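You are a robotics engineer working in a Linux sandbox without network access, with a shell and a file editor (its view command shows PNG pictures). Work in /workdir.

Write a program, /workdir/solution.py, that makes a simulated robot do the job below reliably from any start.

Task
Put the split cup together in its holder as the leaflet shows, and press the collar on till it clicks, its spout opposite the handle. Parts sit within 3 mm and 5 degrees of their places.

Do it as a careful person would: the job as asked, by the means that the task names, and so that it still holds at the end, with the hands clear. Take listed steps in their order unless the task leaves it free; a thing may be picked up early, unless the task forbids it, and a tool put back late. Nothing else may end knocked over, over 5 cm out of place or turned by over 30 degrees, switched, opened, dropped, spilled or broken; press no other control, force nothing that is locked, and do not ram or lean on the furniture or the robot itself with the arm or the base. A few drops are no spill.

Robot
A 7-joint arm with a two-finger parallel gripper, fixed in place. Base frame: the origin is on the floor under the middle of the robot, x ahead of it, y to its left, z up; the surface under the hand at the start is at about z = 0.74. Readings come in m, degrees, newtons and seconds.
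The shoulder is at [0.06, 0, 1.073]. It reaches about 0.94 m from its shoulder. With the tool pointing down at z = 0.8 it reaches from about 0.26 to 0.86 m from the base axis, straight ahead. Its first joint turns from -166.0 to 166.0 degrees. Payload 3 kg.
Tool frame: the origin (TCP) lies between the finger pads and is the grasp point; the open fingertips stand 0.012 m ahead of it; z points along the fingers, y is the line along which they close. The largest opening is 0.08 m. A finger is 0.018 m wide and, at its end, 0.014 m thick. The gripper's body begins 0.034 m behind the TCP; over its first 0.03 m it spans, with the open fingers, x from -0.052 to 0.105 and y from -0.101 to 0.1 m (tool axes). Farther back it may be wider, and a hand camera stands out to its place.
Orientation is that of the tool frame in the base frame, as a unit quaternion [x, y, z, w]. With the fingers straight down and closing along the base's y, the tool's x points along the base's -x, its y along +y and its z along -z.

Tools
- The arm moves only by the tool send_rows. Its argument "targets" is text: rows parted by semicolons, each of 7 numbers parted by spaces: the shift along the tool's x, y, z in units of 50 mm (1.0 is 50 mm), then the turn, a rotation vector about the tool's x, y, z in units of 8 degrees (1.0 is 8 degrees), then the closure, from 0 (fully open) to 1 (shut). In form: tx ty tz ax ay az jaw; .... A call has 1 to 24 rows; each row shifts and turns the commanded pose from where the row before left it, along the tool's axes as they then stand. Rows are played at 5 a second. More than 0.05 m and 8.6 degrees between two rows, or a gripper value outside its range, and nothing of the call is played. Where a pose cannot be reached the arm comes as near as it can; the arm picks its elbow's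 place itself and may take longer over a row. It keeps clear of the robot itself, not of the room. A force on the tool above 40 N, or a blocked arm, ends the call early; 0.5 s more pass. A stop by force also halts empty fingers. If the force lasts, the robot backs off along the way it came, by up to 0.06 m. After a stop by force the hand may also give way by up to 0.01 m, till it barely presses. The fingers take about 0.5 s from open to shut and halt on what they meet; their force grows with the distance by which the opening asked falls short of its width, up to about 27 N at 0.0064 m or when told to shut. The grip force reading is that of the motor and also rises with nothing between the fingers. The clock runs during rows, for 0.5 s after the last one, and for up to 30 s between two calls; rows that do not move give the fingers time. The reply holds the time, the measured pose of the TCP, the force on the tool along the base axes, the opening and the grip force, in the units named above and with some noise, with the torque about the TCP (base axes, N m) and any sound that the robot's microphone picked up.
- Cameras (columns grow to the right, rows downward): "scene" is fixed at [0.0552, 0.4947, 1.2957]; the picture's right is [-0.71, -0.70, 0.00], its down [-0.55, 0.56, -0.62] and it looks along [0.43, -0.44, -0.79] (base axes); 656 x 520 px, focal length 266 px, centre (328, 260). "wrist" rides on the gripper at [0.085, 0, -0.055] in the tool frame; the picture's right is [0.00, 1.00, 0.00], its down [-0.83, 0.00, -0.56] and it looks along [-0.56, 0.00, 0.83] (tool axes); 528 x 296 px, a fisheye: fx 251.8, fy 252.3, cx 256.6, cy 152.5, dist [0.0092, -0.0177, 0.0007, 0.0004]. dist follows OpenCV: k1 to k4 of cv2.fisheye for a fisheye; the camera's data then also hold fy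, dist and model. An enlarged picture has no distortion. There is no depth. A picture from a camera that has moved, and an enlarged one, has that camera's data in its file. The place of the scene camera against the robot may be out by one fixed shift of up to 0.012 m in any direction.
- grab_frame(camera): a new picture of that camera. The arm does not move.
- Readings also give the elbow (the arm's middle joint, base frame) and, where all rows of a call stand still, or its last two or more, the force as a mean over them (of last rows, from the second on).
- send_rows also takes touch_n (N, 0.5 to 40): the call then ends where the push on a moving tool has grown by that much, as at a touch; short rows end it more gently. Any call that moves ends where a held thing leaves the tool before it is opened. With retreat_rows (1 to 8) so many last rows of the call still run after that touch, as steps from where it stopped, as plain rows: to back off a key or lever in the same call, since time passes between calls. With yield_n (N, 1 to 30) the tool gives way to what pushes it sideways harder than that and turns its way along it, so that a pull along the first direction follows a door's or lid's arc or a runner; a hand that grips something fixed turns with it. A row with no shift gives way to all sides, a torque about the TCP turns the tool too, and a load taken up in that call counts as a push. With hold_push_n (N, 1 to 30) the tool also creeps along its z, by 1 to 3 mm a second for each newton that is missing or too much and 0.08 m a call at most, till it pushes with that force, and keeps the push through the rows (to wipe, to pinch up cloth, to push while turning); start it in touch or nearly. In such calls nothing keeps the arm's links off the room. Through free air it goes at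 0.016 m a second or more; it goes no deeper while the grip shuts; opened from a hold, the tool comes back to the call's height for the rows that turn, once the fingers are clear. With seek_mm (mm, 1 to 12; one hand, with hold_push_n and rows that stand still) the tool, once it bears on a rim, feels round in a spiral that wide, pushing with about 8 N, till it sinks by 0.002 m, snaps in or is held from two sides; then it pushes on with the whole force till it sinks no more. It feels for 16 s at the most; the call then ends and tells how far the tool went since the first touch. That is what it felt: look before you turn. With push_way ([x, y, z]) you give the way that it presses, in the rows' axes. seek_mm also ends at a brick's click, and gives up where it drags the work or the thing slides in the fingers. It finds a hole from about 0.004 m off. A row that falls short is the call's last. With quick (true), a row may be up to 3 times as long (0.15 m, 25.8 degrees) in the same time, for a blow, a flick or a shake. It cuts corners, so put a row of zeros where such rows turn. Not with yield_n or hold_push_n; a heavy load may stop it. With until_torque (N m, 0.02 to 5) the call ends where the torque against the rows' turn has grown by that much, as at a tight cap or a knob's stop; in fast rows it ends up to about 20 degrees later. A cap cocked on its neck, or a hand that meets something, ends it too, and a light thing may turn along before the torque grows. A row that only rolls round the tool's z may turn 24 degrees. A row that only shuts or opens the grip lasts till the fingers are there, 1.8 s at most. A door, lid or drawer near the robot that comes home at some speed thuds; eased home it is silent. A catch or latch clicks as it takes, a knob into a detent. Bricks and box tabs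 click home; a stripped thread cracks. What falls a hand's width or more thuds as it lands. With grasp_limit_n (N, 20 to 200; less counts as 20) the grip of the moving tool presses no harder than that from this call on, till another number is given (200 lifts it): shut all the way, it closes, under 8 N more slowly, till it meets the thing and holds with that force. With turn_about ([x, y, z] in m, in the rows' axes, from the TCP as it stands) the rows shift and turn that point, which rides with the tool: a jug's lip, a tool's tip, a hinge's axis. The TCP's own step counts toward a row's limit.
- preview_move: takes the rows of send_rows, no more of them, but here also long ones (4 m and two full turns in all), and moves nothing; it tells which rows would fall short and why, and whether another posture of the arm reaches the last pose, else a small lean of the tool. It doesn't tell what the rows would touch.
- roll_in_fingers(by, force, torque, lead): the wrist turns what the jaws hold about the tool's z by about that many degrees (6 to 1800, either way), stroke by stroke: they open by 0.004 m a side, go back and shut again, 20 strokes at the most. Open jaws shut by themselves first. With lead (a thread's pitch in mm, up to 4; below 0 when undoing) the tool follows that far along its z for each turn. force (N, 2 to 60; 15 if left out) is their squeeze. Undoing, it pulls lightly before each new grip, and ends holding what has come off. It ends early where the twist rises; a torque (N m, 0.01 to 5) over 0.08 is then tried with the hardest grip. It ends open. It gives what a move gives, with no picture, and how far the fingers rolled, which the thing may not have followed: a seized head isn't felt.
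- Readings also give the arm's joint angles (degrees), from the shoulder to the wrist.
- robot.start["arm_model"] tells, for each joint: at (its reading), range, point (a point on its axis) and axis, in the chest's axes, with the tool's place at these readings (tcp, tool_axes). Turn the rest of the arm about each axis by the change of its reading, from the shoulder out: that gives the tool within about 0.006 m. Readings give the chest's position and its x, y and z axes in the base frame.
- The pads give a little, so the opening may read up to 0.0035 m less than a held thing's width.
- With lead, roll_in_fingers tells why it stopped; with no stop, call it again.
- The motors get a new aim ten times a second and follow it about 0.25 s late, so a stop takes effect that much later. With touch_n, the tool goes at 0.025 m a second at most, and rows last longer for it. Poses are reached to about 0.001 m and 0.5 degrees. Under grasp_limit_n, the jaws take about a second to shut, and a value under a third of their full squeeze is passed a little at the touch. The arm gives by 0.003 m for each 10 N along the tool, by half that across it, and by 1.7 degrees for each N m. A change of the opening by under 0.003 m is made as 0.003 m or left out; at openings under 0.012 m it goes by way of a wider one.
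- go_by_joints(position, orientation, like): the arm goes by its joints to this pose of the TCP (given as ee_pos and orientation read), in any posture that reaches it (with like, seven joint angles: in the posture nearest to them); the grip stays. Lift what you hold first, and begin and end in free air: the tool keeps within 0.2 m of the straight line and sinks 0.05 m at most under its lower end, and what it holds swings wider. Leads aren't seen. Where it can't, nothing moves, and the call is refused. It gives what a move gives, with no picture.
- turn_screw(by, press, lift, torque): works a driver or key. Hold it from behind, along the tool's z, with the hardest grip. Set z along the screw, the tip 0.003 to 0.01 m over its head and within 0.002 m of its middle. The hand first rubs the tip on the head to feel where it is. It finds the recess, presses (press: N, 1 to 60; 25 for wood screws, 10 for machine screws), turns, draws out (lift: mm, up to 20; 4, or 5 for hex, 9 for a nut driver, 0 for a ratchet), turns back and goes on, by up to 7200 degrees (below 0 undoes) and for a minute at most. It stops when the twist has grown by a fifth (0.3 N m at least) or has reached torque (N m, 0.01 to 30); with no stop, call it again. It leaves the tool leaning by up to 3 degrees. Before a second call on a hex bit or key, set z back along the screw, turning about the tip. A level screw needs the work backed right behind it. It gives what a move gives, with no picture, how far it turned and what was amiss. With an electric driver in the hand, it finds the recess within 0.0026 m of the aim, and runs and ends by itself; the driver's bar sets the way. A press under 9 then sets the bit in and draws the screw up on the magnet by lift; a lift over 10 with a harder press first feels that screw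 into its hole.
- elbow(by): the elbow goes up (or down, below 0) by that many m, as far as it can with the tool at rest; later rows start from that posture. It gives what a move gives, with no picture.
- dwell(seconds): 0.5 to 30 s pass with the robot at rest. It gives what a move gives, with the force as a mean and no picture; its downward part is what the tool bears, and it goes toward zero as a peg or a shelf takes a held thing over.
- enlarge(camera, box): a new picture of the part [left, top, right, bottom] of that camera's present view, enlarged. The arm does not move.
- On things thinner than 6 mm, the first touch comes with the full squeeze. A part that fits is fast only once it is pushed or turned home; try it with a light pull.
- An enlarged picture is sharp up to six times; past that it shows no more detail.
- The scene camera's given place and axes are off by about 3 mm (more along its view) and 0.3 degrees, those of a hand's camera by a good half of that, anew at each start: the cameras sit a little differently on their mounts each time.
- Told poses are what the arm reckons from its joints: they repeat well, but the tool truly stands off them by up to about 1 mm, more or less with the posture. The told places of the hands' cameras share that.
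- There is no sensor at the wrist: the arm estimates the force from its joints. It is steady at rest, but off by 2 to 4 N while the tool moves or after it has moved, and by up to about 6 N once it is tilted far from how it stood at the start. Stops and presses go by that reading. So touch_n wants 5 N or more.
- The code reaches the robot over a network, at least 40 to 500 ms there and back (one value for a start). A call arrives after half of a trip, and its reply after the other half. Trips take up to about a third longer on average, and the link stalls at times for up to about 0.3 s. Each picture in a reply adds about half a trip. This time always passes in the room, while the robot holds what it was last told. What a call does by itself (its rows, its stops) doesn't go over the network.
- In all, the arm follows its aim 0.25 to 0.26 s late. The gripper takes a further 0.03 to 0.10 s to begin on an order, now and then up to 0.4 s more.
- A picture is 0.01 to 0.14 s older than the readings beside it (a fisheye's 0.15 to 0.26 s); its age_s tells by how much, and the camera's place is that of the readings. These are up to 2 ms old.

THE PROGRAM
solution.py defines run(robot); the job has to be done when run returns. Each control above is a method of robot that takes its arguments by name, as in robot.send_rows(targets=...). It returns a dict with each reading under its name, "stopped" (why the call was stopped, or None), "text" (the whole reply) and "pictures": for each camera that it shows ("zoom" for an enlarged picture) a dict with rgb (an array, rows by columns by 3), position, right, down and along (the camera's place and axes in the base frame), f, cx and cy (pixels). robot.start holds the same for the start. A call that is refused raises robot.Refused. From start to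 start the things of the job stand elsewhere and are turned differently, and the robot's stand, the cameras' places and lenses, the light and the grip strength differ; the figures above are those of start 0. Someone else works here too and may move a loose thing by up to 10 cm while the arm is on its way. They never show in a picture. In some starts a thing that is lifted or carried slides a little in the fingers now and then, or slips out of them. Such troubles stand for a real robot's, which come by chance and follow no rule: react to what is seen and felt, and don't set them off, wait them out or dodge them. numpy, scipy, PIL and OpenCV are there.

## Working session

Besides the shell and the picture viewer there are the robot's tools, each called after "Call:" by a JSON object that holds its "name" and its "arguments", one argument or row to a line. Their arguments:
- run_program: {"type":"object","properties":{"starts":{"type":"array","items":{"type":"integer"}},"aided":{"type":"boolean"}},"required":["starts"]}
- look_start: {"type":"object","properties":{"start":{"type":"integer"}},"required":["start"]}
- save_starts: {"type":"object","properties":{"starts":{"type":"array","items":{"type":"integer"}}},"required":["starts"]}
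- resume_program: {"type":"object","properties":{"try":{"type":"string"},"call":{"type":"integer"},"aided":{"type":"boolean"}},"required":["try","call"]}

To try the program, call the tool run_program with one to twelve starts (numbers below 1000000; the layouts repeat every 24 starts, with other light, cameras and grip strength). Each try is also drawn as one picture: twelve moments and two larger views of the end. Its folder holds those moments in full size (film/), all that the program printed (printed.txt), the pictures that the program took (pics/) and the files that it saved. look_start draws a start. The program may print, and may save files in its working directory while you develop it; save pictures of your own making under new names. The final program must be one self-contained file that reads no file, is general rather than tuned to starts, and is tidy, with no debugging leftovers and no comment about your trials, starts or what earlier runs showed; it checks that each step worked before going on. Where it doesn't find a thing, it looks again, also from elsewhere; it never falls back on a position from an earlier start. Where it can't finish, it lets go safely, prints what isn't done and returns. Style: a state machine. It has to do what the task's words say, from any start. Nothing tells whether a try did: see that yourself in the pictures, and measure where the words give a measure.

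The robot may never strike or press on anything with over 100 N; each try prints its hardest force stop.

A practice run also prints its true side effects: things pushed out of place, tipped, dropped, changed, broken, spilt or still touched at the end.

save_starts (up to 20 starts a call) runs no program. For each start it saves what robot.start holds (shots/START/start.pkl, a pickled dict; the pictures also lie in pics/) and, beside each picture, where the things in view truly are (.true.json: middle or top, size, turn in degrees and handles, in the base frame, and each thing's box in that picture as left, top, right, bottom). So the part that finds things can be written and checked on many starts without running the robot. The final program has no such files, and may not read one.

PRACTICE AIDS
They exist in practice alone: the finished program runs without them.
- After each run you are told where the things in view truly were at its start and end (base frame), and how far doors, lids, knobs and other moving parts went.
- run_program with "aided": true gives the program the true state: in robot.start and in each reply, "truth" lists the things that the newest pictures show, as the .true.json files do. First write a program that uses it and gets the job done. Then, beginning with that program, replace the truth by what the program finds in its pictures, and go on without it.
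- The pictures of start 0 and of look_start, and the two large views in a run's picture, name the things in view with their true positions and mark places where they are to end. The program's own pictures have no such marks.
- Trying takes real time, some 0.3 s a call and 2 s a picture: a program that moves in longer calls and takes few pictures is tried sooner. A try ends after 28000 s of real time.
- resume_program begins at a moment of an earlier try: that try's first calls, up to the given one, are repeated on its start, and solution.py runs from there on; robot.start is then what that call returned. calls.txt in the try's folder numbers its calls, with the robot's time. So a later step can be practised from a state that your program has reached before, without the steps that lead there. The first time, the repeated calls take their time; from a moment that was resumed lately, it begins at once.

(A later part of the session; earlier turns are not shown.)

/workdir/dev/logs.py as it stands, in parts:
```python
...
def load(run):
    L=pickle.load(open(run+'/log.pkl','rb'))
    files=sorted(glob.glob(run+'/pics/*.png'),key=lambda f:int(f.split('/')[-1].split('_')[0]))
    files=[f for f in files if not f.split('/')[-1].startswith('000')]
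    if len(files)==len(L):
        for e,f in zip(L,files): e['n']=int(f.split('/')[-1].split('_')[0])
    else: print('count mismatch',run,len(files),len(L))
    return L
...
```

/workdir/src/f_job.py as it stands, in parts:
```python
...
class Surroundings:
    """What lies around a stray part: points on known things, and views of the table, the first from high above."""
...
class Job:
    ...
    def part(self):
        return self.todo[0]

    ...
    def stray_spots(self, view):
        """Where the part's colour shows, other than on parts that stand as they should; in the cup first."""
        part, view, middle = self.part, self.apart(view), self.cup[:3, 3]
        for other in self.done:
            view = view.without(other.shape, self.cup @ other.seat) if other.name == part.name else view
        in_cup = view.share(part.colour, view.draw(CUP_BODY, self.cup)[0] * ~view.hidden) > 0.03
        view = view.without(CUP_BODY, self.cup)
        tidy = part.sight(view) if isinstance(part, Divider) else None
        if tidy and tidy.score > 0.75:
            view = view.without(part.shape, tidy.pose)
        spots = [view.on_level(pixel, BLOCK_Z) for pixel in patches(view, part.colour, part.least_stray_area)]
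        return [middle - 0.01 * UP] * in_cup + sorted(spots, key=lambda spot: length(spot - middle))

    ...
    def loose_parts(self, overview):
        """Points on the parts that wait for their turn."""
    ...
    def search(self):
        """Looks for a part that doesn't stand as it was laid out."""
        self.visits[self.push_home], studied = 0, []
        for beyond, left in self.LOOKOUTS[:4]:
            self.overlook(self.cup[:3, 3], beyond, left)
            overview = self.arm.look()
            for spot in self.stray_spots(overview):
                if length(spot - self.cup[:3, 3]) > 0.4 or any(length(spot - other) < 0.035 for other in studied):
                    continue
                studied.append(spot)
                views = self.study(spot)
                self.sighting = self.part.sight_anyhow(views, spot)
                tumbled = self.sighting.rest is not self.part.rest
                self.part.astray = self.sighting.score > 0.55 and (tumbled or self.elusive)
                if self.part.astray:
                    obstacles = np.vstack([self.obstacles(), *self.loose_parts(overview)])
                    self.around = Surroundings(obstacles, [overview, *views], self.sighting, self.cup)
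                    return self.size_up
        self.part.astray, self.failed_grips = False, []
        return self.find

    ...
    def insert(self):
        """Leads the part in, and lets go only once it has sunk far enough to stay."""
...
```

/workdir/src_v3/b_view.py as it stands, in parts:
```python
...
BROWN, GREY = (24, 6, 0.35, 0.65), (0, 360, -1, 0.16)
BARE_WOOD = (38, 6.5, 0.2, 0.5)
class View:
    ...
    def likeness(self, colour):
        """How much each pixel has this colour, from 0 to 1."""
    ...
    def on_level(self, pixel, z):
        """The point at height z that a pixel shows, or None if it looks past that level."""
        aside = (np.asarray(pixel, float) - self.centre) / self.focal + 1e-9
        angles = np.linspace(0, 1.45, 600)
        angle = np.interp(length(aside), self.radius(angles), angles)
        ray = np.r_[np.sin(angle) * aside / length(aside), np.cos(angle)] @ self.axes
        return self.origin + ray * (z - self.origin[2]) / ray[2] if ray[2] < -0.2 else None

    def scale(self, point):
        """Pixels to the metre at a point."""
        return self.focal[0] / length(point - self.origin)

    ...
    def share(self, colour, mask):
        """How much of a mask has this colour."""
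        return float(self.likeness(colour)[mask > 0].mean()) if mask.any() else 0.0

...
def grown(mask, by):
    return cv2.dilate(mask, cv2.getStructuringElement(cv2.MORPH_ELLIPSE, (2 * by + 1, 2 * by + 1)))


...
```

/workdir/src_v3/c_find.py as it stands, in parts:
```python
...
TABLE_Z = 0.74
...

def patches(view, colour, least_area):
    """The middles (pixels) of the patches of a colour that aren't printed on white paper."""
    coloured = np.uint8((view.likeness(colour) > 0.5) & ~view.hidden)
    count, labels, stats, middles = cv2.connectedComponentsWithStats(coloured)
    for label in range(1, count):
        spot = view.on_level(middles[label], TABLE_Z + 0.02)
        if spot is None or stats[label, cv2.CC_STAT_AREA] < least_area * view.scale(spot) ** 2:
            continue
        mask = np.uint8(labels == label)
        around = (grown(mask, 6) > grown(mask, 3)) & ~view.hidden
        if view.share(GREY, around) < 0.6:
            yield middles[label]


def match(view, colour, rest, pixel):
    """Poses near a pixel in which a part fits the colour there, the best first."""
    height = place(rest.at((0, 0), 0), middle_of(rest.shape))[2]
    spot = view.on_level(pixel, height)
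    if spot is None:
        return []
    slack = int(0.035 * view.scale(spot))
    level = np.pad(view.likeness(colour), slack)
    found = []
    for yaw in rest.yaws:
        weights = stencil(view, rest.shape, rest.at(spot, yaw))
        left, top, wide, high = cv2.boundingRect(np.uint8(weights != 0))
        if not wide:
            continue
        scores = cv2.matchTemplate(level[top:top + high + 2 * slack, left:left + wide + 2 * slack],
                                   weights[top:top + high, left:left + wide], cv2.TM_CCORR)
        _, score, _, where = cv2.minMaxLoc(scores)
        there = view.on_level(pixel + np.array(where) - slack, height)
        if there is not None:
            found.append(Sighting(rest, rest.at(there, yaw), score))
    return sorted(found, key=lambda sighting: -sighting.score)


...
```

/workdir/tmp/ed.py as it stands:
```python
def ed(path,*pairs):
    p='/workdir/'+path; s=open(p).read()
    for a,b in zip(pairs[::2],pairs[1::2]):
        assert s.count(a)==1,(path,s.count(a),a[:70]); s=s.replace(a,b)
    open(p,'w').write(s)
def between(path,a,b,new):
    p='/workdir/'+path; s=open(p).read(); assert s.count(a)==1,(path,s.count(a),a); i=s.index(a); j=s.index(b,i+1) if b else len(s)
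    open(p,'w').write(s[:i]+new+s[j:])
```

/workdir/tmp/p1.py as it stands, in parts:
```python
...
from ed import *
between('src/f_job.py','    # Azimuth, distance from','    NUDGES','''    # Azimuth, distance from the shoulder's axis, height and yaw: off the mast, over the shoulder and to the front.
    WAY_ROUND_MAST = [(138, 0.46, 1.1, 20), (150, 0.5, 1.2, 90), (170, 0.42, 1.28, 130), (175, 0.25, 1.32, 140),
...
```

```bash
cd /workdir; python3 - <<'E'
import pickle,numpy as np
R=pickle.load(open('/workdir/tmp/s6.pkl','rb'))
A=[r for r in R if r[3]<.6 and r[5]<.35]
for r in sorted(A,key=lambda r:r[5]): print(r[0],r[1],np.round(r[2:],2))
B=[r for r in R if r[3]>=.6]; print(len(B),np.percentile([r[5] for r in B],[50,90,99,100]),min(r[7] for r in B))
E
```

```text
044_start10 T [ 4.49  0.1   0.08  0.   -0.35 -0.04]
045_start10 T [ 4.43  0.09  0.08  0.   -0.35 -0.04]
046_start1 T [ 4.32  0.09  0.08  0.   -0.34 -0.04]
046_start2 T [ 4.42  0.1   0.1   0.   -0.34 -0.05]
046_start6 T [ 4.25  0.08  0.09  0.   -0.34 -0.04]
046_start7 T [ 4.58  0.09  0.11  0.   -0.34 -0.04]
047_start12 T [ 4.43  0.1   0.1   0.   -0.35 -0.04]
047_start2 T [ 4.47  0.1   0.1   0.   -0.34 -0.05]
047_start5 T [ 4.06  0.1   0.09  0.   -0.34 -0.04]
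047_start5 P [1.32 0.27 0.27 0.   0.09 0.32]
047_start6 T [ 4.19  0.08  0.09  0.   -0.34 -0.04]
047_start9 T [ 4.31  0.1   0.1   0.   -0.34 -0.04]
044_start3 P [6.49 0.58 0.65 0.   0.03 0.32]
044_start5 P [7.97 0.54 0.67 0.   0.06 0.36]
046_start0 T [ 4.06  0.1   0.11  0.   -0.34 -0.04]
047_start11 T [ 4.08  0.1   0.12  0.   -0.34 -0.04]
047_start12 T [ 4.48  0.1   0.15  0.   -0.34 -0.04]
047_start12 T [ 4.55  0.11  0.15  0.   -0.34 -0.04]
045_start10 P [7.07 0.59 0.82 0.   0.06 0.34]
047_start12 T [ 4.46  0.1   0.15  0.   -0.34 -0.04]
045_start10 T [ 4.46  0.09  0.14  0.01 -0.34 -0.05]
047_start12 P [ 2.49  0.6   0.78  0.01 -0.19  0.25]
044_start10 T [ 4.45  0.09  0.14  0.01 -0.34 -0.05]
045_start1 T [ 4.27  0.09  0.14  0.01 -0.34 -0.04]
045_start1 T [ 4.35  0.09  0.15  0.01 -0.34 -0.04]
044_start7 T [ 4.36  0.11  0.16  0.01 -0.34 -0.05]
044_start4 P [ 3.64  0.59  0.85  0.01 -0.07  0.25]
045_start1 T [ 4.34  0.08  0.15  0.01 -0.34 -0.04]
045_start7 T [ 4.59  0.1   0.16  0.01 -0.34 -0.05]
046_start1 T [ 4.23  0.09  0.14  0.01 -0.34 -0.04]
046_start7 T [ 4.43  0.1   0.16  0.01 -0.34 -0.05]
044_start1 T [ 4.51  0.1   0.15  0.01 -0.34 -0.05]
044_start7 T [ 4.55  0.1   0.16  0.01 -0.34 -0.05]
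044_start4 T [ 4.71  0.12  0.19  0.02 -0.34 -0.05]
044_start7 T [ 4.31  0.11  0.17  0.02 -0.34 -0.05]
046_start1 T [ 4.36  0.1   0.14  0.02 -0.34 -0.04]
046_start1 T [ 4.33  0.09  0.14  0.02 -0.34 -0.05]
046_start9 T [ 4.43  0.1   0.16  0.02 -0.34 -0.04]
046_start9 T [ 4.14  0.11  0.16  0.02 -0.34 -0.04]
047_start2 T [ 4.29  0.11  0.17  0.02 -0.34 -0.05]
044_start6 T [ 4.34  0.1   0.16  0.02 -0.34 -0.04]
045_start1 T [ 4.37  0.11  0.14  0.02 -0.34 -0.04]
044_start9 T [ 4.39  0.1   0.16  0.02 -0.34 -0.05]
044_start9 T [ 4.52  0.1   0.15  0.02 -0.34 -0.05]
044_start7 T [ 4.72  0.1   0.16  0.02 -0.34 -0.05]
044_start1 T [ 4.43  0.11  0.14  0.02 -0.34 -0.05]
047_start9 T [ 4.46  0.1   0.16  0.02 -0.34 -0.04]
046_start5 T [ 4.2   0.1   0.15  0.02 -0.34 -0.04]
044_start9 T [ 4.42  0.11  0.16  0.02 -0.34 -0.05]
047_start6 T [ 4.32  0.11  0.15  0.02 -0.34 -0.05]
044_start4 T [ 4.71  0.12  0.18  0.02 -0.34 -0.05]
044_start6 T [ 4.39  0.09  0.15  0.02 -0.34 -0.04]
044_start6 T [ 4.42  0.1   0.15  0.03 -0.34 -0.04]
044_start9 T [ 4.3   0.12  0.16  0.03 -0.34 -0.05]
046_start5 T [ 4.25  0.1   0.15  0.03 -0.34 -0.04]
044_start6 T [ 4.45  0.1   0.15  0.03 -0.34 -0.04]
046_start6 T [ 4.43  0.1   0.15  0.03 -0.34 -0.04]
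044_start5 T [ 4.22  0.09  0.15  0.03 -0.34 -0.05]
046_start2 T [ 4.36  0.11  0.16  0.03 -0.34 -0.05]
044_start5 T [ 4.33  0.11  0.16  0.03 -0.34 -0.05]
046_start5 T [ 4.32  0.1   0.15  0.03 -0.34 -0.04]
046_start9 T [ 4.6   0.1   0.15  0.03 -0.34 -0.04]
046_start5 T [ 4.29  0.09  0.16  0.03 -0.34 -0.04]
047_start5 T [ 4.33  0.1   0.16  0.03 -0.34 -0.05]
047_start9 T [ 4.5   0.1   0.15  0.03 -0.34 -0.04]
046_start3 T [ 4.18  0.11  0.16  0.03 -0.34 -0.04]
046_start9 T [ 4.54  0.1   0.15  0.03 -0.34 -0.04]
047_start9 T [ 4.46  0.11  0.15  0.03 -0.34 -0.05]
046_start3 T [ 4.24  0.11  0.16  0.03 -0.34 -0.04]
044_start8 T [ 4.51  0.12  0.16  0.04 -0.34 -0.05]
046_start3 T [ 4.18  0.11  0.16  0.04 -0.34 -0.04]
046_start3 T [ 4.16  0.1   0.15  0.04 -0.34 -0.04]
044_start3 T [ 4.31  0.11  0.15  0.04 -0.34 -0.05]
046_start2 P [1.37 0.37 0.27 0.04 0.   0.35]
047_start2 P [ 2.13  0.34  0.24  0.04 -0.    0.34]
044_start3 T [ 4.61  0.11  0.16  0.05 -0.34 -0.04]
044_start3 T [ 4.24  0.13  0.15  0.05 -0.35 -0.04]
044_start3 T [ 4.27  0.12  0.15  0.05 -0.35 -0.04]
044_start0 T [ 4.17  0.12  0.17  0.05 -0.34 -0.05]
044_start0 T [ 4.26  0.13  0.17  0.06 -0.34 -0.05]
046_start0 T [ 4.27  0.12  0.16  0.07 -0.34 -0.04]
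044_start7 T [ 2.43  0.18  0.16  0.07 -0.33 -0.02]
044_start4 T [ 2.4   0.18  0.17  0.07 -0.33 -0.02]
047_start11 T [ 4.32  0.13  0.17  0.08 -0.34 -0.04]
044_start0 T [ 4.42  0.11  0.16  0.08 -0.34 -0.05]
044_start10 T [ 3.92  0.11  0.14  0.09 -0.34 -0.05]
046_start9 T [ 2.41  0.17  0.13  0.09 -0.33 -0.01]
045_start10 T [ 4.07  0.11  0.14  0.1  -0.34 -0.05]
046_start7 T [ 4.09  0.13  0.16  0.12 -0.34 -0.05]
046_start6 T [ 3.95  0.14  0.14  0.13 -0.34 -0.05]
046_start7 T [ 4.42  0.17  0.14  0.13 -0.33 -0.05]
046_start2 T [ 3.98  0.15  0.15  0.13 -0.34 -0.05]
047_start5 T [ 3.79  0.13  0.14  0.14 -0.34 -0.05]
047_start6 T [ 3.96  0.14  0.14  0.14 -0.34 -0.05]
047_start2 T [ 4.07  0.16  0.16  0.14 -0.34 -0.06]
047_start5 T [ 4.24  0.16  0.14  0.15 -0.33 -0.05]
044_start10 T [ 4.65  0.15  0.15  0.15 -0.33 -0.05]
045_start10 T [ 4.44  0.15  0.14  0.16 -0.33 -0.05]
046_start0 T [ 3.79  0.18  0.17  0.17 -0.34 -0.05]
045_start10 T [ 2.42  0.24  0.14  0.17 -0.32 -0.02]
047_start11 T [ 4.01  0.19  0.18  0.17 -0.34 -0.05]
046_start6 T [ 4.44  0.15  0.15  0.18 -0.33 -0.05]
046_start2 T [ 4.67  0.17  0.15  0.18 -0.33 -0.05]
047_start2 T [ 4.47  0.16  0.15  0.18 -0.33 -0.05]
046_start0 T [ 4.46  0.16  0.15  0.2  -0.33 -0.04]
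047_start6 T [ 6.72  0.22  0.13  0.21 -0.33 -0.04]
047_start11 T [ 6.65  0.28  0.16  0.23 -0.33 -0.03]
044_start1 Y [15.15  0.07  0.05  0.27 -0.2  -0.06]
044_start10 Y [18.65  0.05  0.04  0.28 -0.17 -0.1 ]
045_start10 Y [18.27  0.05  0.04  0.28 -0.17 -0.1 ]
044_start3 Y [19.11  0.02  0.04  0.31 -0.2  -0.  ]
044_start4 Y [ 1.433e+01  1.000e-02  1.400e-01  3.100e-01 -1.900e-01  1.000e-01]
044_start3 Y [17.65  0.03  0.14  0.32 -0.23  0.07]
045_start1 Y [12.75  0.    0.05  0.32 -0.21 -0.06]
044_start4 Y [18.92  0.02  0.03  0.32 -0.19  0.03]
045_start1 T [ 2.421e+01  0.000e+00  4.000e-02  3.300e-01 -2.000e-01 -2.000e-02]
044_start4 Y [19.05  0.02  0.03  0.33 -0.19  0.03]
044_start0 Y [17.88  0.05  0.04  0.33 -0.17 -0.03]
044_start0 Y [18.35  0.06  0.04  0.33 -0.17 -0.03]
044_start0 Y [18.2   0.06  0.04  0.33 -0.17 -0.03]
045_start10 Y [13.31  0.02  0.05  0.35 -0.17 -0.12]
322 [0.0032873  0.04316153 0.24281809 0.28639245] 0.11943812118940489
```

```bash
cd /workdir; python3 - <<'E'
import sys; sys.path.insert(0,'tmp')
from ed import *
between('src/c_find.py','def patches(','def match(','''def patches(view, colour, least_area, least_wood=0.0):
    """The middles (pixels) of the patches of a colour that aren't printed on white paper, with some table around."""
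    coloured = np.uint8((view.likeness(colour) > 0.5) & ~view.hidden)
    count, labels, stats, middles = cv2.connectedComponentsWithStats(coloured)
    for label in range(1, count):
        spot = view.on_level(middles[label], TABLE_Z + 0.02)
        if spot is None or stats[label, cv2.CC_STAT_AREA] < least_area * view.scale(spot) ** 2:
            continue
        mask = np.uint8(labels == label)
        near, far = ((grown(mask, by) > grown(mask, 3)) & ~view.hidden for by in (6, 20))
        if view.share(GREY, near) < 0.6 and view.share(BARE_WOOD, far) >= least_wood:
            yield middles[label]


''')
ed('src/f_job.py','patches(view, part.colour, part.least_stray_area)]','patches(view, part.colour, part.least_stray_area, 0.15)]',
'''                tumbled = self.sighting.rest is not self.part.rest
                self.part.astray = self.sighting.score > 0.55 and (tumbled or self.elusive)
                if self.part.astray:
                    obstacles = np.vstack([self.obstacles(), *self.loose_parts(overview)])
                    self.around = Surroundings(obstacles, [overview, *views], self.sighting, self.cup)
                    return self.size_up
''','''                if self.sighting.score < 0.55:
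                    continue
                self.part.astray = self.sighting.rest is not self.part.rest or self.elusive
                if self.part.astray:
                    obstacles = np.vstack([self.obstacles(), *self.loose_parts(overview)])
                    self.around = Surroundings(obstacles, [overview, *views], self.sighting, self.cup)
                    return self.size_up
                if not isinstance(self.part, Divider):
                    return self.approach
''')
E
dev/build.sh
```

```text
1602 solution.py
```

Call:
{"name": "run_program", "arguments": {
  "starts": [145,146,147,148,149,150,151,152,153,154,155,156]
}}

```text
start 145: the program ran to its end; ended at 500 s after 279 calls; force stops 0; side effects: none; picture: runs/048_start145/film.png
truly, at the start (base frame, m): short divider middle [0.018, 0.774, 0.775], turned -9.0 degrees; medium divider middle [0.003, 0.679, 0.775], turned -9.0 degrees; long divider middle [0.023, 0.805, 0.775], turned -9.0 degrees; medium divider middle [0.013, 0.742, 0.775], turned -9.0 degrees; short divider middle [0.008, 0.711, 0.775], turned -9.0 degrees; slide-in handle middle [0.328, 0.603, 0.756], turned 172.0 degrees; spout collar middle [0.383, 0.771, 0.752], turned -176.0 degrees
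truly, at the end (base frame, m): short divider middle [0.207, 0.821, 0.779], turned -2.0 degrees; medium divider middle [0.206, 0.804, 0.779], turned -1.0 degrees; long divider middle [0.205, 0.787, 0.779], turned -1.0 degrees; medium divider middle [0.205, 0.77, 0.779], turned -1.0 degrees; short divider middle [0.204, 0.754, 0.779], turned -1.0 degrees; slide-in handle middle [0.281, 0.786, 0.782], turned -1.0 degrees; spout collar middle [0.201, 0.787, 0.812], turned -1.0 degrees; split cup body middle [0.209, 0.787, 0.777], turned -1.0 degrees; split cup leaflet middle [0.215, 1.03, 0.873], turned 15.0 degrees; slotted block middle [0.014, 0.751, 0.751], turned -9.0 degrees
Done: the dividers and the handle are in their seats, and the collar has clicked. END t500 calls 279

start 146: the program ran to its end; ended at 351 s after 195 calls; force stops 0; side effects: none; picture: runs/048_start146/film.png
truly, at the start (base frame, m): short divider middle [0.521, 0.583, 0.775], turned -17.0 degrees; medium divider middle [0.492, 0.491, 0.775], turned -17.0 degrees; long divider middle [0.53, 0.613, 0.775], turned -17.0 degrees; medium divider middle [0.511, 0.552, 0.775], turned -17.0 degrees; short divider middle [0.501, 0.522, 0.775], turned -17.0 degrees; slide-in handle middle [0.617, 0.281, 0.756], turned 173.0 degrees; spout collar middle [0.788, 0.326, 0.752], turned -160.0 degrees; slotted block middle [0.511, 0.552, 0.751], turned -17.0 degrees; pouring strainer middle [0.27, 0.617, 0.757], turned -45.0 degrees
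truly, at the end (base frame, m): short divider middle [0.641, 0.424, 0.779], turned 133.0 degrees; medium divider middle [0.678, 0.459, 0.779], turned 134.0 degrees; long divider middle [0.667, 0.447, 0.779], turned 134.0 degrees; medium divider middle [0.654, 0.435, 0.779], turned 134.0 degrees; short divider middle [0.692, 0.47, 0.779], turned 133.0 degrees; slide-in handle middle [0.72, 0.392, 0.782], turned -46.0 degrees; spout collar middle [0.664, 0.45, 0.812], turned -47.0 degrees; split cup body middle [0.669, 0.444, 0.777], turned -46.0 degrees; slotted block middle [0.511, 0.552, 0.751], turned -18.0 degrees; split cup leaflet middle [0.851, 0.645, 0.873], turned -62.0 degrees
Done: the dividers and the handle are in their seats, and the collar has clicked. END t350 calls 195

start 147: the program ran to its end; ended at 715 s after 357 calls; force stops 0; side effects: none; picture: runs/048_start147/film.png
truly, at the start (base frame, m): short divider middle [0.44, 0.585, 0.775], turned -22.0 degrees; medium divider middle [0.403, 0.497, 0.775], turned -22.0 degrees; long divider middle [0.452, 0.615, 0.775], turned -22.0 degrees; medium divider middle [0.428, 0.556, 0.775], turned -22.0 degrees; short divider middle [0.416, 0.526, 0.775], turned -22.0 degrees; slide-in handle middle [0.516, 0.192, 0.756], turned -122.0 degrees; spout collar middle [0.707, 0.307, 0.752], turned -117.0 degrees; split cup body middle [0.563, 0.408, 0.777], turned -45.0 degrees; slotted block middle [0.428, 0.556, 0.751], turned -22.0 degrees; split cup leaflet middle [0.713, 0.598, 0.873], turned -41.0 degrees
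truly, at the end (base frame, m): short divider middle [0.44, 0.585, 0.775], turned -22.0 degrees; medium divider middle [0.403, 0.497, 0.775], turned -22.0 degrees; long divider middle [0.556, 0.414, 0.782], turned -152.0 degrees; medium divider middle [0.428, 0.556, 0.775], turned -22.0 degrees; short divider middle [0.416, 0.526, 0.775], turned -22.0 degrees; slide-in handle middle [0.516, 0.192, 0.756], turned -122.0 degrees; spout collar middle [0.707, 0.307, 0.752], turned -117.0 degrees; split cup body middle [0.563, 0.409, 0.777], turned -46.0 degrees; slotted block middle [0.428, 0.556, 0.751], turned -22.0 degrees; split cup leaflet middle [0.713, 0.598, 0.873], turned -41.0 degrees
Not done: long divider, medium divider, medium divider, short divider, short divider, handle, collar END t715 calls 357

start 148: the program ran to its end; ended at 495 s after 266 calls; force stops 0; side effects: none; picture: runs/048_start148/film.png
truly, at the start (base frame, m): short divider middle [0.025, 0.758, 0.775], turned 1.0 degrees; medium divider middle [0.026, 0.662, 0.775], turned 1.0 degrees; long divider middle [0.024, 0.79, 0.775], turned 1.0 degrees; medium divider middle [0.025, 0.726, 0.775], turned 1.0 degrees; short divider middle [0.025, 0.694, 0.775], turned 1.0 degrees; slide-in handle middle [0.106, 0.517, 0.756], turned -70.0 degrees; spout collar middle [0.227, 0.536, 0.752], turned -2.0 degrees; split cup body middle [0.209, 0.687, 0.777], turned 0.0 degrees
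truly, at the end (base frame, m): short divider middle [0.205, 0.721, 0.779], turned 180.0 degrees; medium divider middle [0.205, 0.704, 0.779], turned 0.0 degrees; long divider middle [0.205, 0.687, 0.779], turned 180.0 degrees; medium divider middle [0.206, 0.671, 0.779], turned 180.0 degrees; short divider middle [0.206, 0.654, 0.779], turned 180.0 degrees; slide-in handle middle [0.282, 0.687, 0.782], turned 0.0 degrees; spout collar middle [0.201, 0.688, 0.812], turned -1.0 degrees; split cup body middle [0.209, 0.687, 0.777], turned 0.0 degrees; slotted block middle [0.018, 0.727, 0.751], turned -3.0 degrees; split cup leaflet middle [0.19, 0.962, 0.873], turned 7.0 degrees
Done: the dividers and the handle are in their seats, and the collar has clicked. END t495 calls 266

start 149: the program ran to its end; ended at 377 s after 200 calls; force stops 0; side effects: none; picture: runs/048_start149/film.png
truly, at the start (base frame, m): short divider middle [0.003, 0.524, 0.775], turned 0.0 degrees; medium divider middle [0.003, 0.428, 0.775], turned 0.0 degrees; long divider middle [0.004, 0.556, 0.775], turned 0.0 degrees; medium divider middle [0.003, 0.492, 0.775], turned 0.0 degrees; short divider middle [0.003, 0.46, 0.775], turned 0.0 degrees; slide-in handle middle [0.198, 0.479, 0.756], turned 177.0 degrees; spout collar middle [0.36, 0.595, 0.752], turned 44.0 degrees; pouring strainer middle [-0.245, 0.427, 0.757], turned 0.0 degrees; slotted block middle [0.003, 0.492, 0.751], turned 0.0 degrees; drip tray middle [-0.245, 0.602, 0.747], turned 0.0 degrees; small white canvas middle [-0.465, 0.497, 0.748], turned 0.0 degrees
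truly, at the end (base frame, m): short divider middle [0.155, 0.553, 0.779], turned 180.0 degrees; medium divider middle [0.155, 0.57, 0.779], turned 0.0 degrees; long divider middle [0.155, 0.587, 0.779], turned 0.0 degrees; medium divider middle [0.155, 0.604, 0.779], turned 0.0 degrees; short divider middle [0.155, 0.622, 0.779], turned 0.0 degrees; slide-in handle middle [0.232, 0.588, 0.782], turned 0.0 degrees; spout collar middle [0.151, 0.588, 0.812], turned -1.0 degrees; split cup body middle [0.159, 0.587, 0.777], turned 0.0 degrees; slotted block middle [0.003, 0.492, 0.751], turned -1.0 degrees; split cup leaflet middle [0.158, 0.872, 0.873], turned -9.0 degrees
Done: the dividers and the handle are in their seats, and the collar has clicked. END t377 calls 200

start 150: the program ran to its end; ended at 402 s after 223 calls; force stops 0; side effects: none; picture: runs/048_start150/film.png
truly, at the start (base frame, m): short divider middle [0.499, 0.544, 0.775], turned -38.0 degrees; medium divider middle [0.439, 0.469, 0.775], turned -38.0 degrees; long divider middle [0.519, 0.569, 0.775], turned -38.0 degrees; medium divider middle [0.479, 0.519, 0.775], turned -38.0 degrees; short divider middle [0.459, 0.494, 0.775], turned -38.0 degrees; slide-in handle middle [0.738, 0.199, 0.756], turned -117.0 degrees; spout collar middle [0.801, 0.319, 0.752], turned -158.0 degrees; slotted block middle [0.479, 0.519, 0.751], turned -38.0 degrees; split cup body middle [0.669, 0.444, 0.777], turned -45.0 degrees; pouring strainer middle [0.27, 0.617, 0.757], turned -45.0 degrees
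truly, at the end (base frame, m): short divider middle [0.642, 0.423, 0.779], turned 135.0 degrees; medium divider middle [0.679, 0.46, 0.779], turned 135.0 degrees; long divider middle [0.666, 0.448, 0.779], turned 135.0 degrees; medium divider middle [0.654, 0.435, 0.779], turned 135.0 degrees; short divider middle [0.691, 0.471, 0.779], turned 135.0 degrees; slide-in handle middle [0.721, 0.393, 0.782], turned -45.0 degrees; spout collar middle [0.664, 0.45, 0.812], turned -45.0 degrees; split cup body middle [0.669, 0.444, 0.777], turned -45.0 degrees; slotted block middle [0.48, 0.52, 0.751], turned -38.0 degrees; split cup leaflet middle [0.867, 0.635, 0.873], turned -45.0 degrees
Done: the dividers and the handle are in their seats, and the collar has clicked. END t402 calls 223

start 151: the program ran to its end; ended at 322 s after 195 calls; force stops 0; side effects: none; picture: runs/048_start151/film.png
truly, at the start (base frame, m): short divider middle [0.466, 0.462, 0.775], turned -80.0 degrees; medium divider middle [0.372, 0.445, 0.775], turned -80.0 degrees; long divider middle [0.498, 0.468, 0.775], turned -80.0 degrees; medium divider middle [0.435, 0.457, 0.775], turned -80.0 degrees; short divider middle [0.403, 0.451, 0.775], turned -80.0 degrees; slide-in handle middle [0.419, 0.151, 0.756], turned -106.0 degrees; spout collar middle [0.586, 0.122, 0.752], turned 61.0 degrees; slotted block middle [0.435, 0.457, 0.751], turned -80.0 degrees; split cup body middle [0.528, 0.302, 0.777], turned -45.0 degrees; pouring strainer middle [0.129, 0.475, 0.757], turned -45.0 degrees; drip tray middle [0.252, 0.599, 0.747], turned -45.0 degrees; split cup leaflet middle [0.713, 0.512, 0.873], turned -54.0 degrees
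truly, at the end (base frame, m): short divider middle [0.5, 0.282, 0.779], turned -46.0 degrees; medium divider middle [0.538, 0.317, 0.779], turned -46.0 degrees; long divider middle [0.525, 0.305, 0.779], turned -46.0 degrees; medium divider middle [0.512, 0.294, 0.779], turned -46.0 degrees; short divider middle [0.549, 0.329, 0.779], turned -46.0 degrees; slide-in handle middle [0.578, 0.251, 0.782], turned -46.0 degrees; spout collar middle [0.522, 0.309, 0.812], turned -46.0 degrees; split cup body middle [0.528, 0.303, 0.777], turned -46.0 degrees; slotted block middle [0.436, 0.457, 0.751], turned -80.0 degrees; split cup leaflet middle [0.713, 0.512, 0.873], turned -54.0 degrees
Done: the dividers and the handle are in their seats, and the collar has clicked. END t322 calls 195

start 152: the program ran to its end; ended at 317 s after 219 calls; force stops 0; side effects: none; picture: runs/048_start152/film.png
truly, at the start (base frame, m): short divider middle [-0.009, 0.803, 0.775], turned -4.0 degrees; medium divider middle [-0.017, 0.707, 0.775], turned -4.0 degrees; long divider middle [-0.007, 0.835, 0.775], turned -4.0 degrees; medium divider middle [-0.012, 0.771, 0.775], turned -4.0 degrees; short divider middle [-0.014, 0.739, 0.775], turned -4.0 degrees; slide-in handle middle [0.35, 0.597, 0.756], turned -129.0 degrees; spout collar middle [0.34, 0.723, 0.752], turned -3.0 degrees; pouring strainer middle [-0.245, 0.577, 0.757], turned 0.0 degrees; slotted block middle [-0.012, 0.771, 0.751], turned -4.0 degrees; drip tray middle [-0.245, 0.752, 0.747], turned 0.0 degrees; split cup body middle [0.159, 0.737, 0.777], turned 0.0 degrees
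truly, at the end (base frame, m): short divider middle [0.155, 0.772, 0.779], turned 0.0 degrees; medium divider middle [0.155, 0.755, 0.779], turned 0.0 degrees; long divider middle [0.155, 0.737, 0.779], turned 0.0 degrees; medium divider middle [0.155, 0.721, 0.779], turned 0.0 degrees; short divider middle [0.154, 0.704, 0.779], turned 0.0 degrees; slide-in handle middle [0.232, 0.737, 0.782], turned 0.0 degrees; spout collar middle [0.151, 0.738, 0.812], turned -1.0 degrees; split cup body middle [0.159, 0.738, 0.777], turned 0.0 degrees; slotted block middle [-0.01, 0.779, 0.751], turned -4.0 degrees; split cup leaflet middle [0.13, 1.007, 0.873], turned 1.0 degrees
Done: the dividers and the handle are in their seats, and the collar has clicked. END t317 calls 219

start 153: the program ran to its end; ended at 350 s after 219 calls; force stops 0; side effects: none; picture: runs/048_start153/film.png
truly, at the start (base frame, m): short divider middle [0.549, 0.559, 0.775], turned -80.0 degrees; medium divider middle [0.454, 0.542, 0.775], turned -80.0 degrees; long divider middle [0.58, 0.564, 0.775], turned -80.0 degrees; medium divider middle [0.517, 0.553, 0.775], turned -80.0 degrees; short divider middle [0.486, 0.548, 0.775], turned -80.0 degrees; slide-in handle middle [0.495, 0.366, 0.756], turned 91.0 degrees; spout collar middle [0.663, 0.202, 0.752], turned -26.0 degrees; split cup body middle [0.634, 0.409, 0.777], turned -45.0 degrees
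truly, at the end (base frame, m): short divider middle [0.607, 0.388, 0.779], turned -45.0 degrees; medium divider middle [0.643, 0.424, 0.779], turned -45.0 degrees; long divider middle [0.632, 0.411, 0.779], turned -45.0 degrees; medium divider middle [0.619, 0.4, 0.779], turned -45.0 degrees; short divider middle [0.654, 0.436, 0.779], turned -45.0 degrees; slide-in handle middle [0.686, 0.357, 0.782], turned -45.0 degrees; spout collar middle [0.629, 0.414, 0.812], turned -46.0 degrees; split cup body middle [0.634, 0.409, 0.777], turned -45.0 degrees; slotted block middle [0.517, 0.553, 0.751], turned -80.0 degrees; split cup leaflet middle [0.83, 0.575, 0.873], turned -35.0 degrees
Done: the dividers and the handle are in their seats, and the collar has clicked. END t350 calls 219

start 154: the program ran to its end; ended at 1100 s after 437 calls; force stops 0; side effects: none; picture: runs/048_start154/film.png
truly, at the start (base frame, m): short divider middle [0.092, 0.677, 0.775], turned 3.0 degrees; medium divider middle [0.096, 0.581, 0.775], turned 3.0 degrees; long divider middle [0.09, 0.708, 0.775], turned 3.0 degrees; medium divider middle [0.093, 0.645, 0.775], turned 3.0 degrees; short divider middle [0.095, 0.613, 0.775], turned 3.0 degrees; slide-in handle middle [0.405, 0.606, 0.756], turned -99.0 degrees; spout collar middle [0.437, 0.707, 0.752], turned 180.0 degrees
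truly, at the end (base frame, m): short divider middle [0.254, 0.703, 0.779], turned -180.0 degrees; medium divider middle [0.254, 0.72, 0.779], turned -180.0 degrees; long divider middle [0.254, 0.738, 0.779], turned -180.0 degrees; medium divider middle [0.254, 0.754, 0.779], turned -180.0 degrees; short divider middle [0.254, 0.771, 0.779], turned -180.0 degrees; slide-in handle middle [0.372, 0.652, 0.748], turned 52.0 degrees; spout collar middle [0.433, 0.712, 0.752], turned 178.0 degrees; split cup body middle [0.259, 0.737, 0.777], turned 0.0 degrees; slotted block middle [0.093, 0.645, 0.751], turned 3.0 degrees; split cup leaflet middle [0.226, 0.955, 0.873], turned 12.0 degrees
Not done: handle, collar END t1099 calls 437

start 155: the program ran to its end; ended at 349 s after 202 calls; force stops 0; side effects: none; picture: runs/048_start155/film.png
truly, at the start (base frame, m): short divider middle [0.345, 0.526, 0.775], turned -10.0 degrees; medium divider middle [0.329, 0.431, 0.775], turned -10.0 degrees; long divider middle [0.351, 0.557, 0.775], turned -10.0 degrees; medium divider middle [0.34, 0.494, 0.775], turned -10.0 degrees; short divider middle [0.335, 0.463, 0.775], turned -10.0 degrees; slide-in handle middle [0.571, 0.271, 0.756], turned -83.0 degrees; spout collar middle [0.688, 0.353, 0.752], turned 135.0 degrees; slotted block middle [0.34, 0.494, 0.751], turned -10.0 degrees; split cup body middle [0.528, 0.444, 0.777], turned -45.0 degrees; pouring strainer middle [0.129, 0.617, 0.757], turned -45.0 degrees
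truly, at the end (base frame, m): short divider middle [0.501, 0.423, 0.779], turned 135.0 degrees; medium divider middle [0.537, 0.459, 0.779], turned 135.0 degrees; long divider middle [0.525, 0.447, 0.779], turned 135.0 degrees; medium divider middle [0.513, 0.435, 0.779], turned 135.0 degrees; short divider middle [0.549, 0.47, 0.779], turned 135.0 degrees; slide-in handle middle [0.579, 0.393, 0.782], turned -45.0 degrees; spout collar middle [0.522, 0.45, 0.812], turned -45.0 degrees; split cup body middle [0.528, 0.444, 0.777], turned -45.0 degrees; slotted block middle [0.34, 0.495, 0.751], turned -10.0 degrees; split cup leaflet middle [0.75, 0.63, 0.873], turned -55.0 degrees
Done: the dividers and the handle are in their seats, and the collar has clicked. END t348 calls 202

start 156: the program ran to its end; ended at 365 s after 222 calls; force stops 0; side effects: none; picture: runs/048_start156/film.png
truly, at the start (base frame, m): short divider middle [0.118, 0.65, 0.775], turned 2.0 degrees; medium divider middle [0.121, 0.554, 0.775], turned 2.0 degrees; long divider middle [0.117, 0.682, 0.775], turned 2.0 degrees; medium divider middle [0.119, 0.618, 0.775], turned 2.0 degrees; short divider middle [0.12, 0.586, 0.775], turned 2.0 degrees; slide-in handle middle [0.285, 0.488, 0.756], turned 20.0 degrees; spout collar middle [0.442, 0.605, 0.752], turned -4.0 degrees; pouring strainer middle [-0.145, 0.477, 0.757], turned 0.0 degrees; slotted block middle [0.119, 0.618, 0.751], turned 2.0 degrees; drip tray middle [-0.145, 0.652, 0.747], turned 0.0 degrees; split cup body middle [0.259, 0.637, 0.777], turned 0.0 degrees
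truly, at the end (base frame, m): short divider middle [0.256, 0.603, 0.779], turned -179.0 degrees; medium divider middle [0.256, 0.655, 0.779], turned -179.0 degrees; long divider middle [0.255, 0.638, 0.779], turned -179.0 degrees; medium divider middle [0.256, 0.621, 0.779], turned -179.0 degrees; short divider middle [0.254, 0.671, 0.779], turned -179.0 degrees; slide-in handle middle [0.332, 0.639, 0.782], turned 1.0 degrees; spout collar middle [0.251, 0.637, 0.812], turned 1.0 degrees; split cup body middle [0.259, 0.638, 0.777], turned 1.0 degrees; slotted block middle [0.119, 0.619, 0.751], turned 2.0 degrees; split cup leaflet middle [0.224, 0.909, 0.873], turned 13.0 degrees
Done: the dividers and the handle are in their seats, and the collar has clicked. END t365 calls 222
```

```bash
cd /workdir; python3 dev/sum.py 048 | cut -c1-260; echo; head -60 runs/048_start147/out.txt | cut -c1-150
```

```text
145 OK t500  han:faglAI.H. col:faglAI.f?ZVS?aglBf?aglAI.P. | col/lift#228 slid -3.3
146 OK t350  | sho/lift#94 slid -8.3 | col/align#167 slid -3.6
147 FAIL Not done: long divider, medium divider, medium divider, short divider, short div t715  lon:sG.faglAR.f?ZVbf?f?ZVbf?ZVbf?f?f?ZVbf?f?ZVbf?ZVbf?ZVbf?f?f?f?ZVbX | lon/align#26 STOP stopped in row 24: the held thing left the tool; the commanded po | lon/sa
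148 OK t495  med:faglAR.f?ZfaglAI.f?ZD?ZVSCUlAI. | lon/lift#23 slid -16.3 | lon/align#26 slid -19.0 | med/align#53 STOP stopped in row 16: the held thing left the tool; the commanded po | med/salvage#167 touch [-1.0, -0.2, -5.7] [0.0, 0.0, -0.5]
149 OK t377  | lon/pinch#29 sup 0.44
150 OK t402  col:faglR.f?aglAI.P. | lon/lift#23 slid -13.3 | lon/align#26 slid -17.7 | col/lift#171 STOP stopped in row 4: the held thing left the tool; the commanded pos
151 OK t322  col:faaglAI.P. | lon/pinch#21 sup 0.49 | han/lift#143 slid -16.7 | col/align#172 slid -3.9
152 OK t317  lon:sG.fagbfagbfaglAI. | lon/grasp#20 OFF [-0.5, 0.2, -3.3, -0.7, -0.0, -0.1] [88.5, 79.0, 15.8, 36.1, -18.0 | lon/back_off#22 OFF [-0.1, -0.2, 3.4, 0.6, -0.0, -0.0] [86.5, 70.7, 16.2, 48.2, -18.7, | lon/grasp#30 touch [-0.5, -0.6, -25.7] [0.1, -1
153 OK t350  han:faglBf?aglAI. | han/lift#142 slid -3.8
154 FAIL Not done: handle, collar t1099 han:faglAR.f?ZVS?ZVS?ZVSR.f?ZVbf?ZVbf?ZVbf?ZVbf?ZVbf?ZVbf?ZVbf?ZVbf?ZVbf?ZVbf?Z?ZVbf?ZVbfX | lon/pinch#21 sup 0.51 | han/lift#145 sup 0.46 | han/align#148 HEARD thud [-0.2, -1.0, -0.3] | han/align#148 STOP stopped in row
155 OK t348  | lon/lift#23 slid -14.6
156 OK t365  han:fagbfaglAI.

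get_ready long divider #0 t0
survey long divider #0 t0
gauge long divider #6 t6
   cup [560.1, 411.4] -45.0 mount [-0.1, -0.5, 1.3]
inspect long divider #13 t20
   cup [560.2, 411.4] -44.9 mount [-0.1, -0.5, 1.3]
find long divider #15 t22
   sight t0 n90 [450.0, 612.0, 783.0] 156.0 0.55
approach long divider #17 t26
   sight t0 n90 [451.0, 615.0, 775.0] 158.0 0.78
   grip [0.0, 0.0, 40.0] 180.0 lean 0.0
grasp long divider #19 t30
pinch long divider #21 t36
   hold [-0.7, 0.0, 0.4, 0.0, 0.2, -0.0] w 0.0027 sup 0.74 ov 30.4
lift long divider #23 t38
   hold [-0.7, 0.0, 0.2, 0.0, 0.2, 0.0] w 0.0027 sup 0.7 ov 30.2
align long divider #26 t42
   STOP stopped in row 24: the held thing left the tool; the commanded pose is now the measured one [0.5603, 0.4107, 0.8836] [-1.1, 1.6, 1.1]
recover long divider #27 t47
inspect long divider #27 t47
   cup [559.9, 410.8] -44.69 mount [-0.1, -0.5, 1.3]
find long divider #29 t49
search long divider #29 t49
   sight t90 n39 [556.0, 413.0, 782.0] 29.0 0.67
size_up long divider #37 t65 Q [-8.9, 43.7, 54.9, 101.5, -42.2, 57.6, -76.9]
   plan [47.0, 0.0, 6.0] w 0.003 tilt 57.0 goal [404.0, 395.0, 806.0]
salvage long divider #38 t65 Q [-8.9, 43.7, 54.9, 101.5, -42.2, 57.6, -76.9]
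   touch [-0.3, -1.2, -18.1] [0.3, -0.1, 1.6]
back_off long divider #42 t82
find long divider #45 t86
search long divider #45 t86
   sight t85 n46 [554.0, 407.0, 780.0] 20.0 0.5
find long divider #60 t116
search long divider #73 t138 Q [-34.1, 14.5, 49.2, 113.6, -12.9, 57.7, 8.7]
   sight t90 n141 [557.0, 413.0, 782.0] -151.0 0.66
size_up long divider #81 t153 Q [-14.8, 52.2, 64.7, 100.1, -52.5, 63.8, -72.0]
   plan [47.0, 0.0, 52.0] w 0.003 tilt 57.0 goal [394.0, 403.0, 778.0]
salvage long divider #82 t153 Q [-14.8, 52.2, 64.7, 100.1, -52.5, 63.8, -72.0]
   touch [-0.5, 0.8, -21.5] [-1.5, -2.9, 0.1]
back_off long divider #86 t169 Q [-43.1, 85.5, 63.9, 117.8, -145.2, 11.8, -16.0]
find long divider #89 t172 Q [-47.8, 79.4, 65.9, 124.0, -142.1, 10.9, -15.4]
search long divider #89 t172 Q [-47.8, 79.4, 65.9, 124.0, -142.1, 10.9, -15.4]
   sight t90 n141 [556.0, 414.0, 782.0] -151.0 0.67
size_up long divider #99 t195
   plan [-47.0, 0.0, 52.0] w 0.003 tilt 57.0 goal [362.0, 364.0, 778.0]
salvage long divider #100 t195
   touch [0.2, 0.1, -21.7] [-1.3, -2.9, 2.9]
back_off long divider #105 t217 Q [-33.7, 79.2, 69.2, 134.8, 20.4, -32.8, 11.9]
find long divider #108 t220 Q [-39.0, 73.4, 72.8, 141.0, 23.2, -31.8, 13.6]
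search long divider #108 t220 Q [-39.0, 73.4, 72.8, 141.0, 23.2, -31.8, 13.6]
   sight t84 n47 [554.0, 407.0, 779.0] 18.0 0.51
find long divider #124 t254
search long divider #136 t273
   sight t85 n133 [551.0, 415.0, 778.0] 36.0 0.52
find long divider #150 t301
search long divider #162 t320
   sight t90 n39 [556.0, 414.0, 782.0] 28.0 0.66
size_up long divider #170 t335
   plan [47.0, 0.0, 52.0] w 0.003 tilt 57.0 goal [394.0, 403.0, 778.0]
salvage long divider #171 t335
```

```bash
cd /workdir; sed -n '/^find handle/,$p' runs/048_start154/out.txt | head -70 | cut -c1-150
```

```text
find handle #137 t268 Q [42.0, 60.6, 50.8, 70.4, -46.3, 69.3, -86.9]
   sight t0 n90 [405.0, 607.0, 756.0] -100.0 0.83
approach handle #139 t274 Q [30.9, 22.9, 49.6, 105.0, -19.8, 61.1, 12.9]
   sight t0 n90 [405.0, 606.0, 756.0] -99.0 0.95
   grip [1.0, 0.0, 20.0] 180.0 lean 0.0
grasp handle #141 t278
pinch handle #143 t287
   hold [1.1, 0.0, 0.0, 0.0, 0.2, -0.0] w 0.0133 sup 0.81 ov 24.0
lift handle #145 t289
   hold [1.1, 0.1, 0.1, 0.0, 0.2, 0.0] w 0.0133 sup 0.46 ov 24.1
align handle #148 t293
   HEARD thud [-0.2, -1.0, -0.3]
   STOP stopped in row 9: the held thing left the tool; the commanded pose is now the measured one [0.3647, 0.6767, 0.8631] [-0.2, -1.0, -0.3]
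recover handle #149 t296
inspect handle #150 t298 Q [36.0, 56.8, 45.1, 73.7, -40.8, 65.7, -50.3]
   cup [254.3, 738.1] 0.59 mount [0.2, -2.1, 1.0]
find handle #152 t300 Q [42.3, 60.4, 50.2, 70.4, -45.9, 69.2, -87.4]
search handle #152 t300 Q [42.3, 60.4, 50.2, 70.4, -45.9, 69.2, -87.4]
   sight t90 n1 [351.0, 707.0, 748.0] -91.0 0.84
size_up handle #160 t321 Q [37.7, 60.2, 49.1, 66.5, -43.9, 71.2, -83.3]
   plan [0.0, 6.0, 19.0] w 0.0455 tilt 23.0 goal [336.0, 569.0, 754.0]
salvage handle #161 t321 Q [37.7, 60.2, 49.1, 66.5, -43.9, 71.2, -83.3]
   touch [-0.3, -0.6, -5.5] [-1.0, -0.5, 1.8]
set_down handle #167 t347 Q [43.4, 83.2, 51.0, 40.3, -31.5, 76.4, -109.9]
   touch [-1.4, 1.3, -4.5] [-1.1, 0.3, 0.4]
search handle #174 t366
   sight t91 n1 [343.0, 583.0, 748.0] 150.0 0.92
size_up handle #183 t386 Q [18.8, 41.3, 51.1, 102.0, -38.6, 55.7, -78.5]
   plan [18.0, 7.0, 16.0] w 0.0317 tilt 1.0 goal [358.0, 574.0, 748.0]
salvage handle #184 t386 Q [18.8, 41.3, 51.1, 102.0, -38.6, 55.7, -78.5]
   touch [0.1, -1.0, -2.1] [-0.2, 0.2, 1.1]
set_down handle #190 t409
search handle #197 t427 Q [13.0, 50.1, 57.9, 106.1, -52.6, 55.0, -144.9]
   sight t88 n2 [345.0, 584.0, 748.0] -121.0 0.93
size_up handle #207 t451 Q [17.1, 42.9, 53.7, 101.7, -40.8, 57.2, -77.3]
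   plan [0.0, 6.0, 25.0] w 0.0455 tilt 21.0 goal [341.0, 581.0, 742.0]
salvage handle #208 t451 Q [17.1, 42.9, 53.7, 101.7, -40.8, 57.2, -77.3]
   touch [-0.8, 0.8, -4.8] [-1.5, 1.8, 1.3]
set_down handle #215 t480
   HEARD thud [-1.4, 0.7, -0.4]
   STOP stopped in row 13: the held thing left the tool; the commanded pose is now the measured one [0.3315, 0.5883, 0.859] [-1.4, 0.7, -0.4]
recover handle #217 t486
inspect handle #218 t487
   cup [254.7, 737.7] 0.58 mount [0.2, -2.1, 1.0]
find handle #221 t494
search handle #221 t494
   sight t89 n2 [372.0, 653.0, 748.0] 52.0 0.94
size_up handle #229 t515
   plan [0.0, 0.0, 22.0] w 0.0455 tilt 22.0 goal [342.0, 580.0, 742.0]
salvage handle #230 t515
   touch [-0.8, -1.9, -24.4] [0.0, 0.1, 1.5]
back_off handle #234 t536
find handle #237 t540
search handle #237 t540
   sight t90 n1 [372.0, 653.0, 748.0] 52.0 0.91
size_up handle #246 t562
   plan [0.0, 6.0, 25.0] w 0.0455 tilt 23.0 goal [342.0, 580.0, 742.0]
salvage handle #247 t562
   touch [-0.2, -0.5, -17.9] [-0.8, 0.3, 0.3]
back_off handle #251 t582
find handle #254 t587
search handle #254 t587
   sight t89 n2 [372.0, 653.0, 748.0] 53.0 0.93
size_up handle #263 t608
   plan [0.0, 6.0, 25.0] w 0.0455 tilt 21.0 goal [342.0, 580.0, 742.0]
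salvage handle #264 t608
   touch [-0.6, -0.6, -17.5] [0.2, 1.1, 0.9]
back_off handle #268 t629
find handle #271 t634
search handle #271 t634
```

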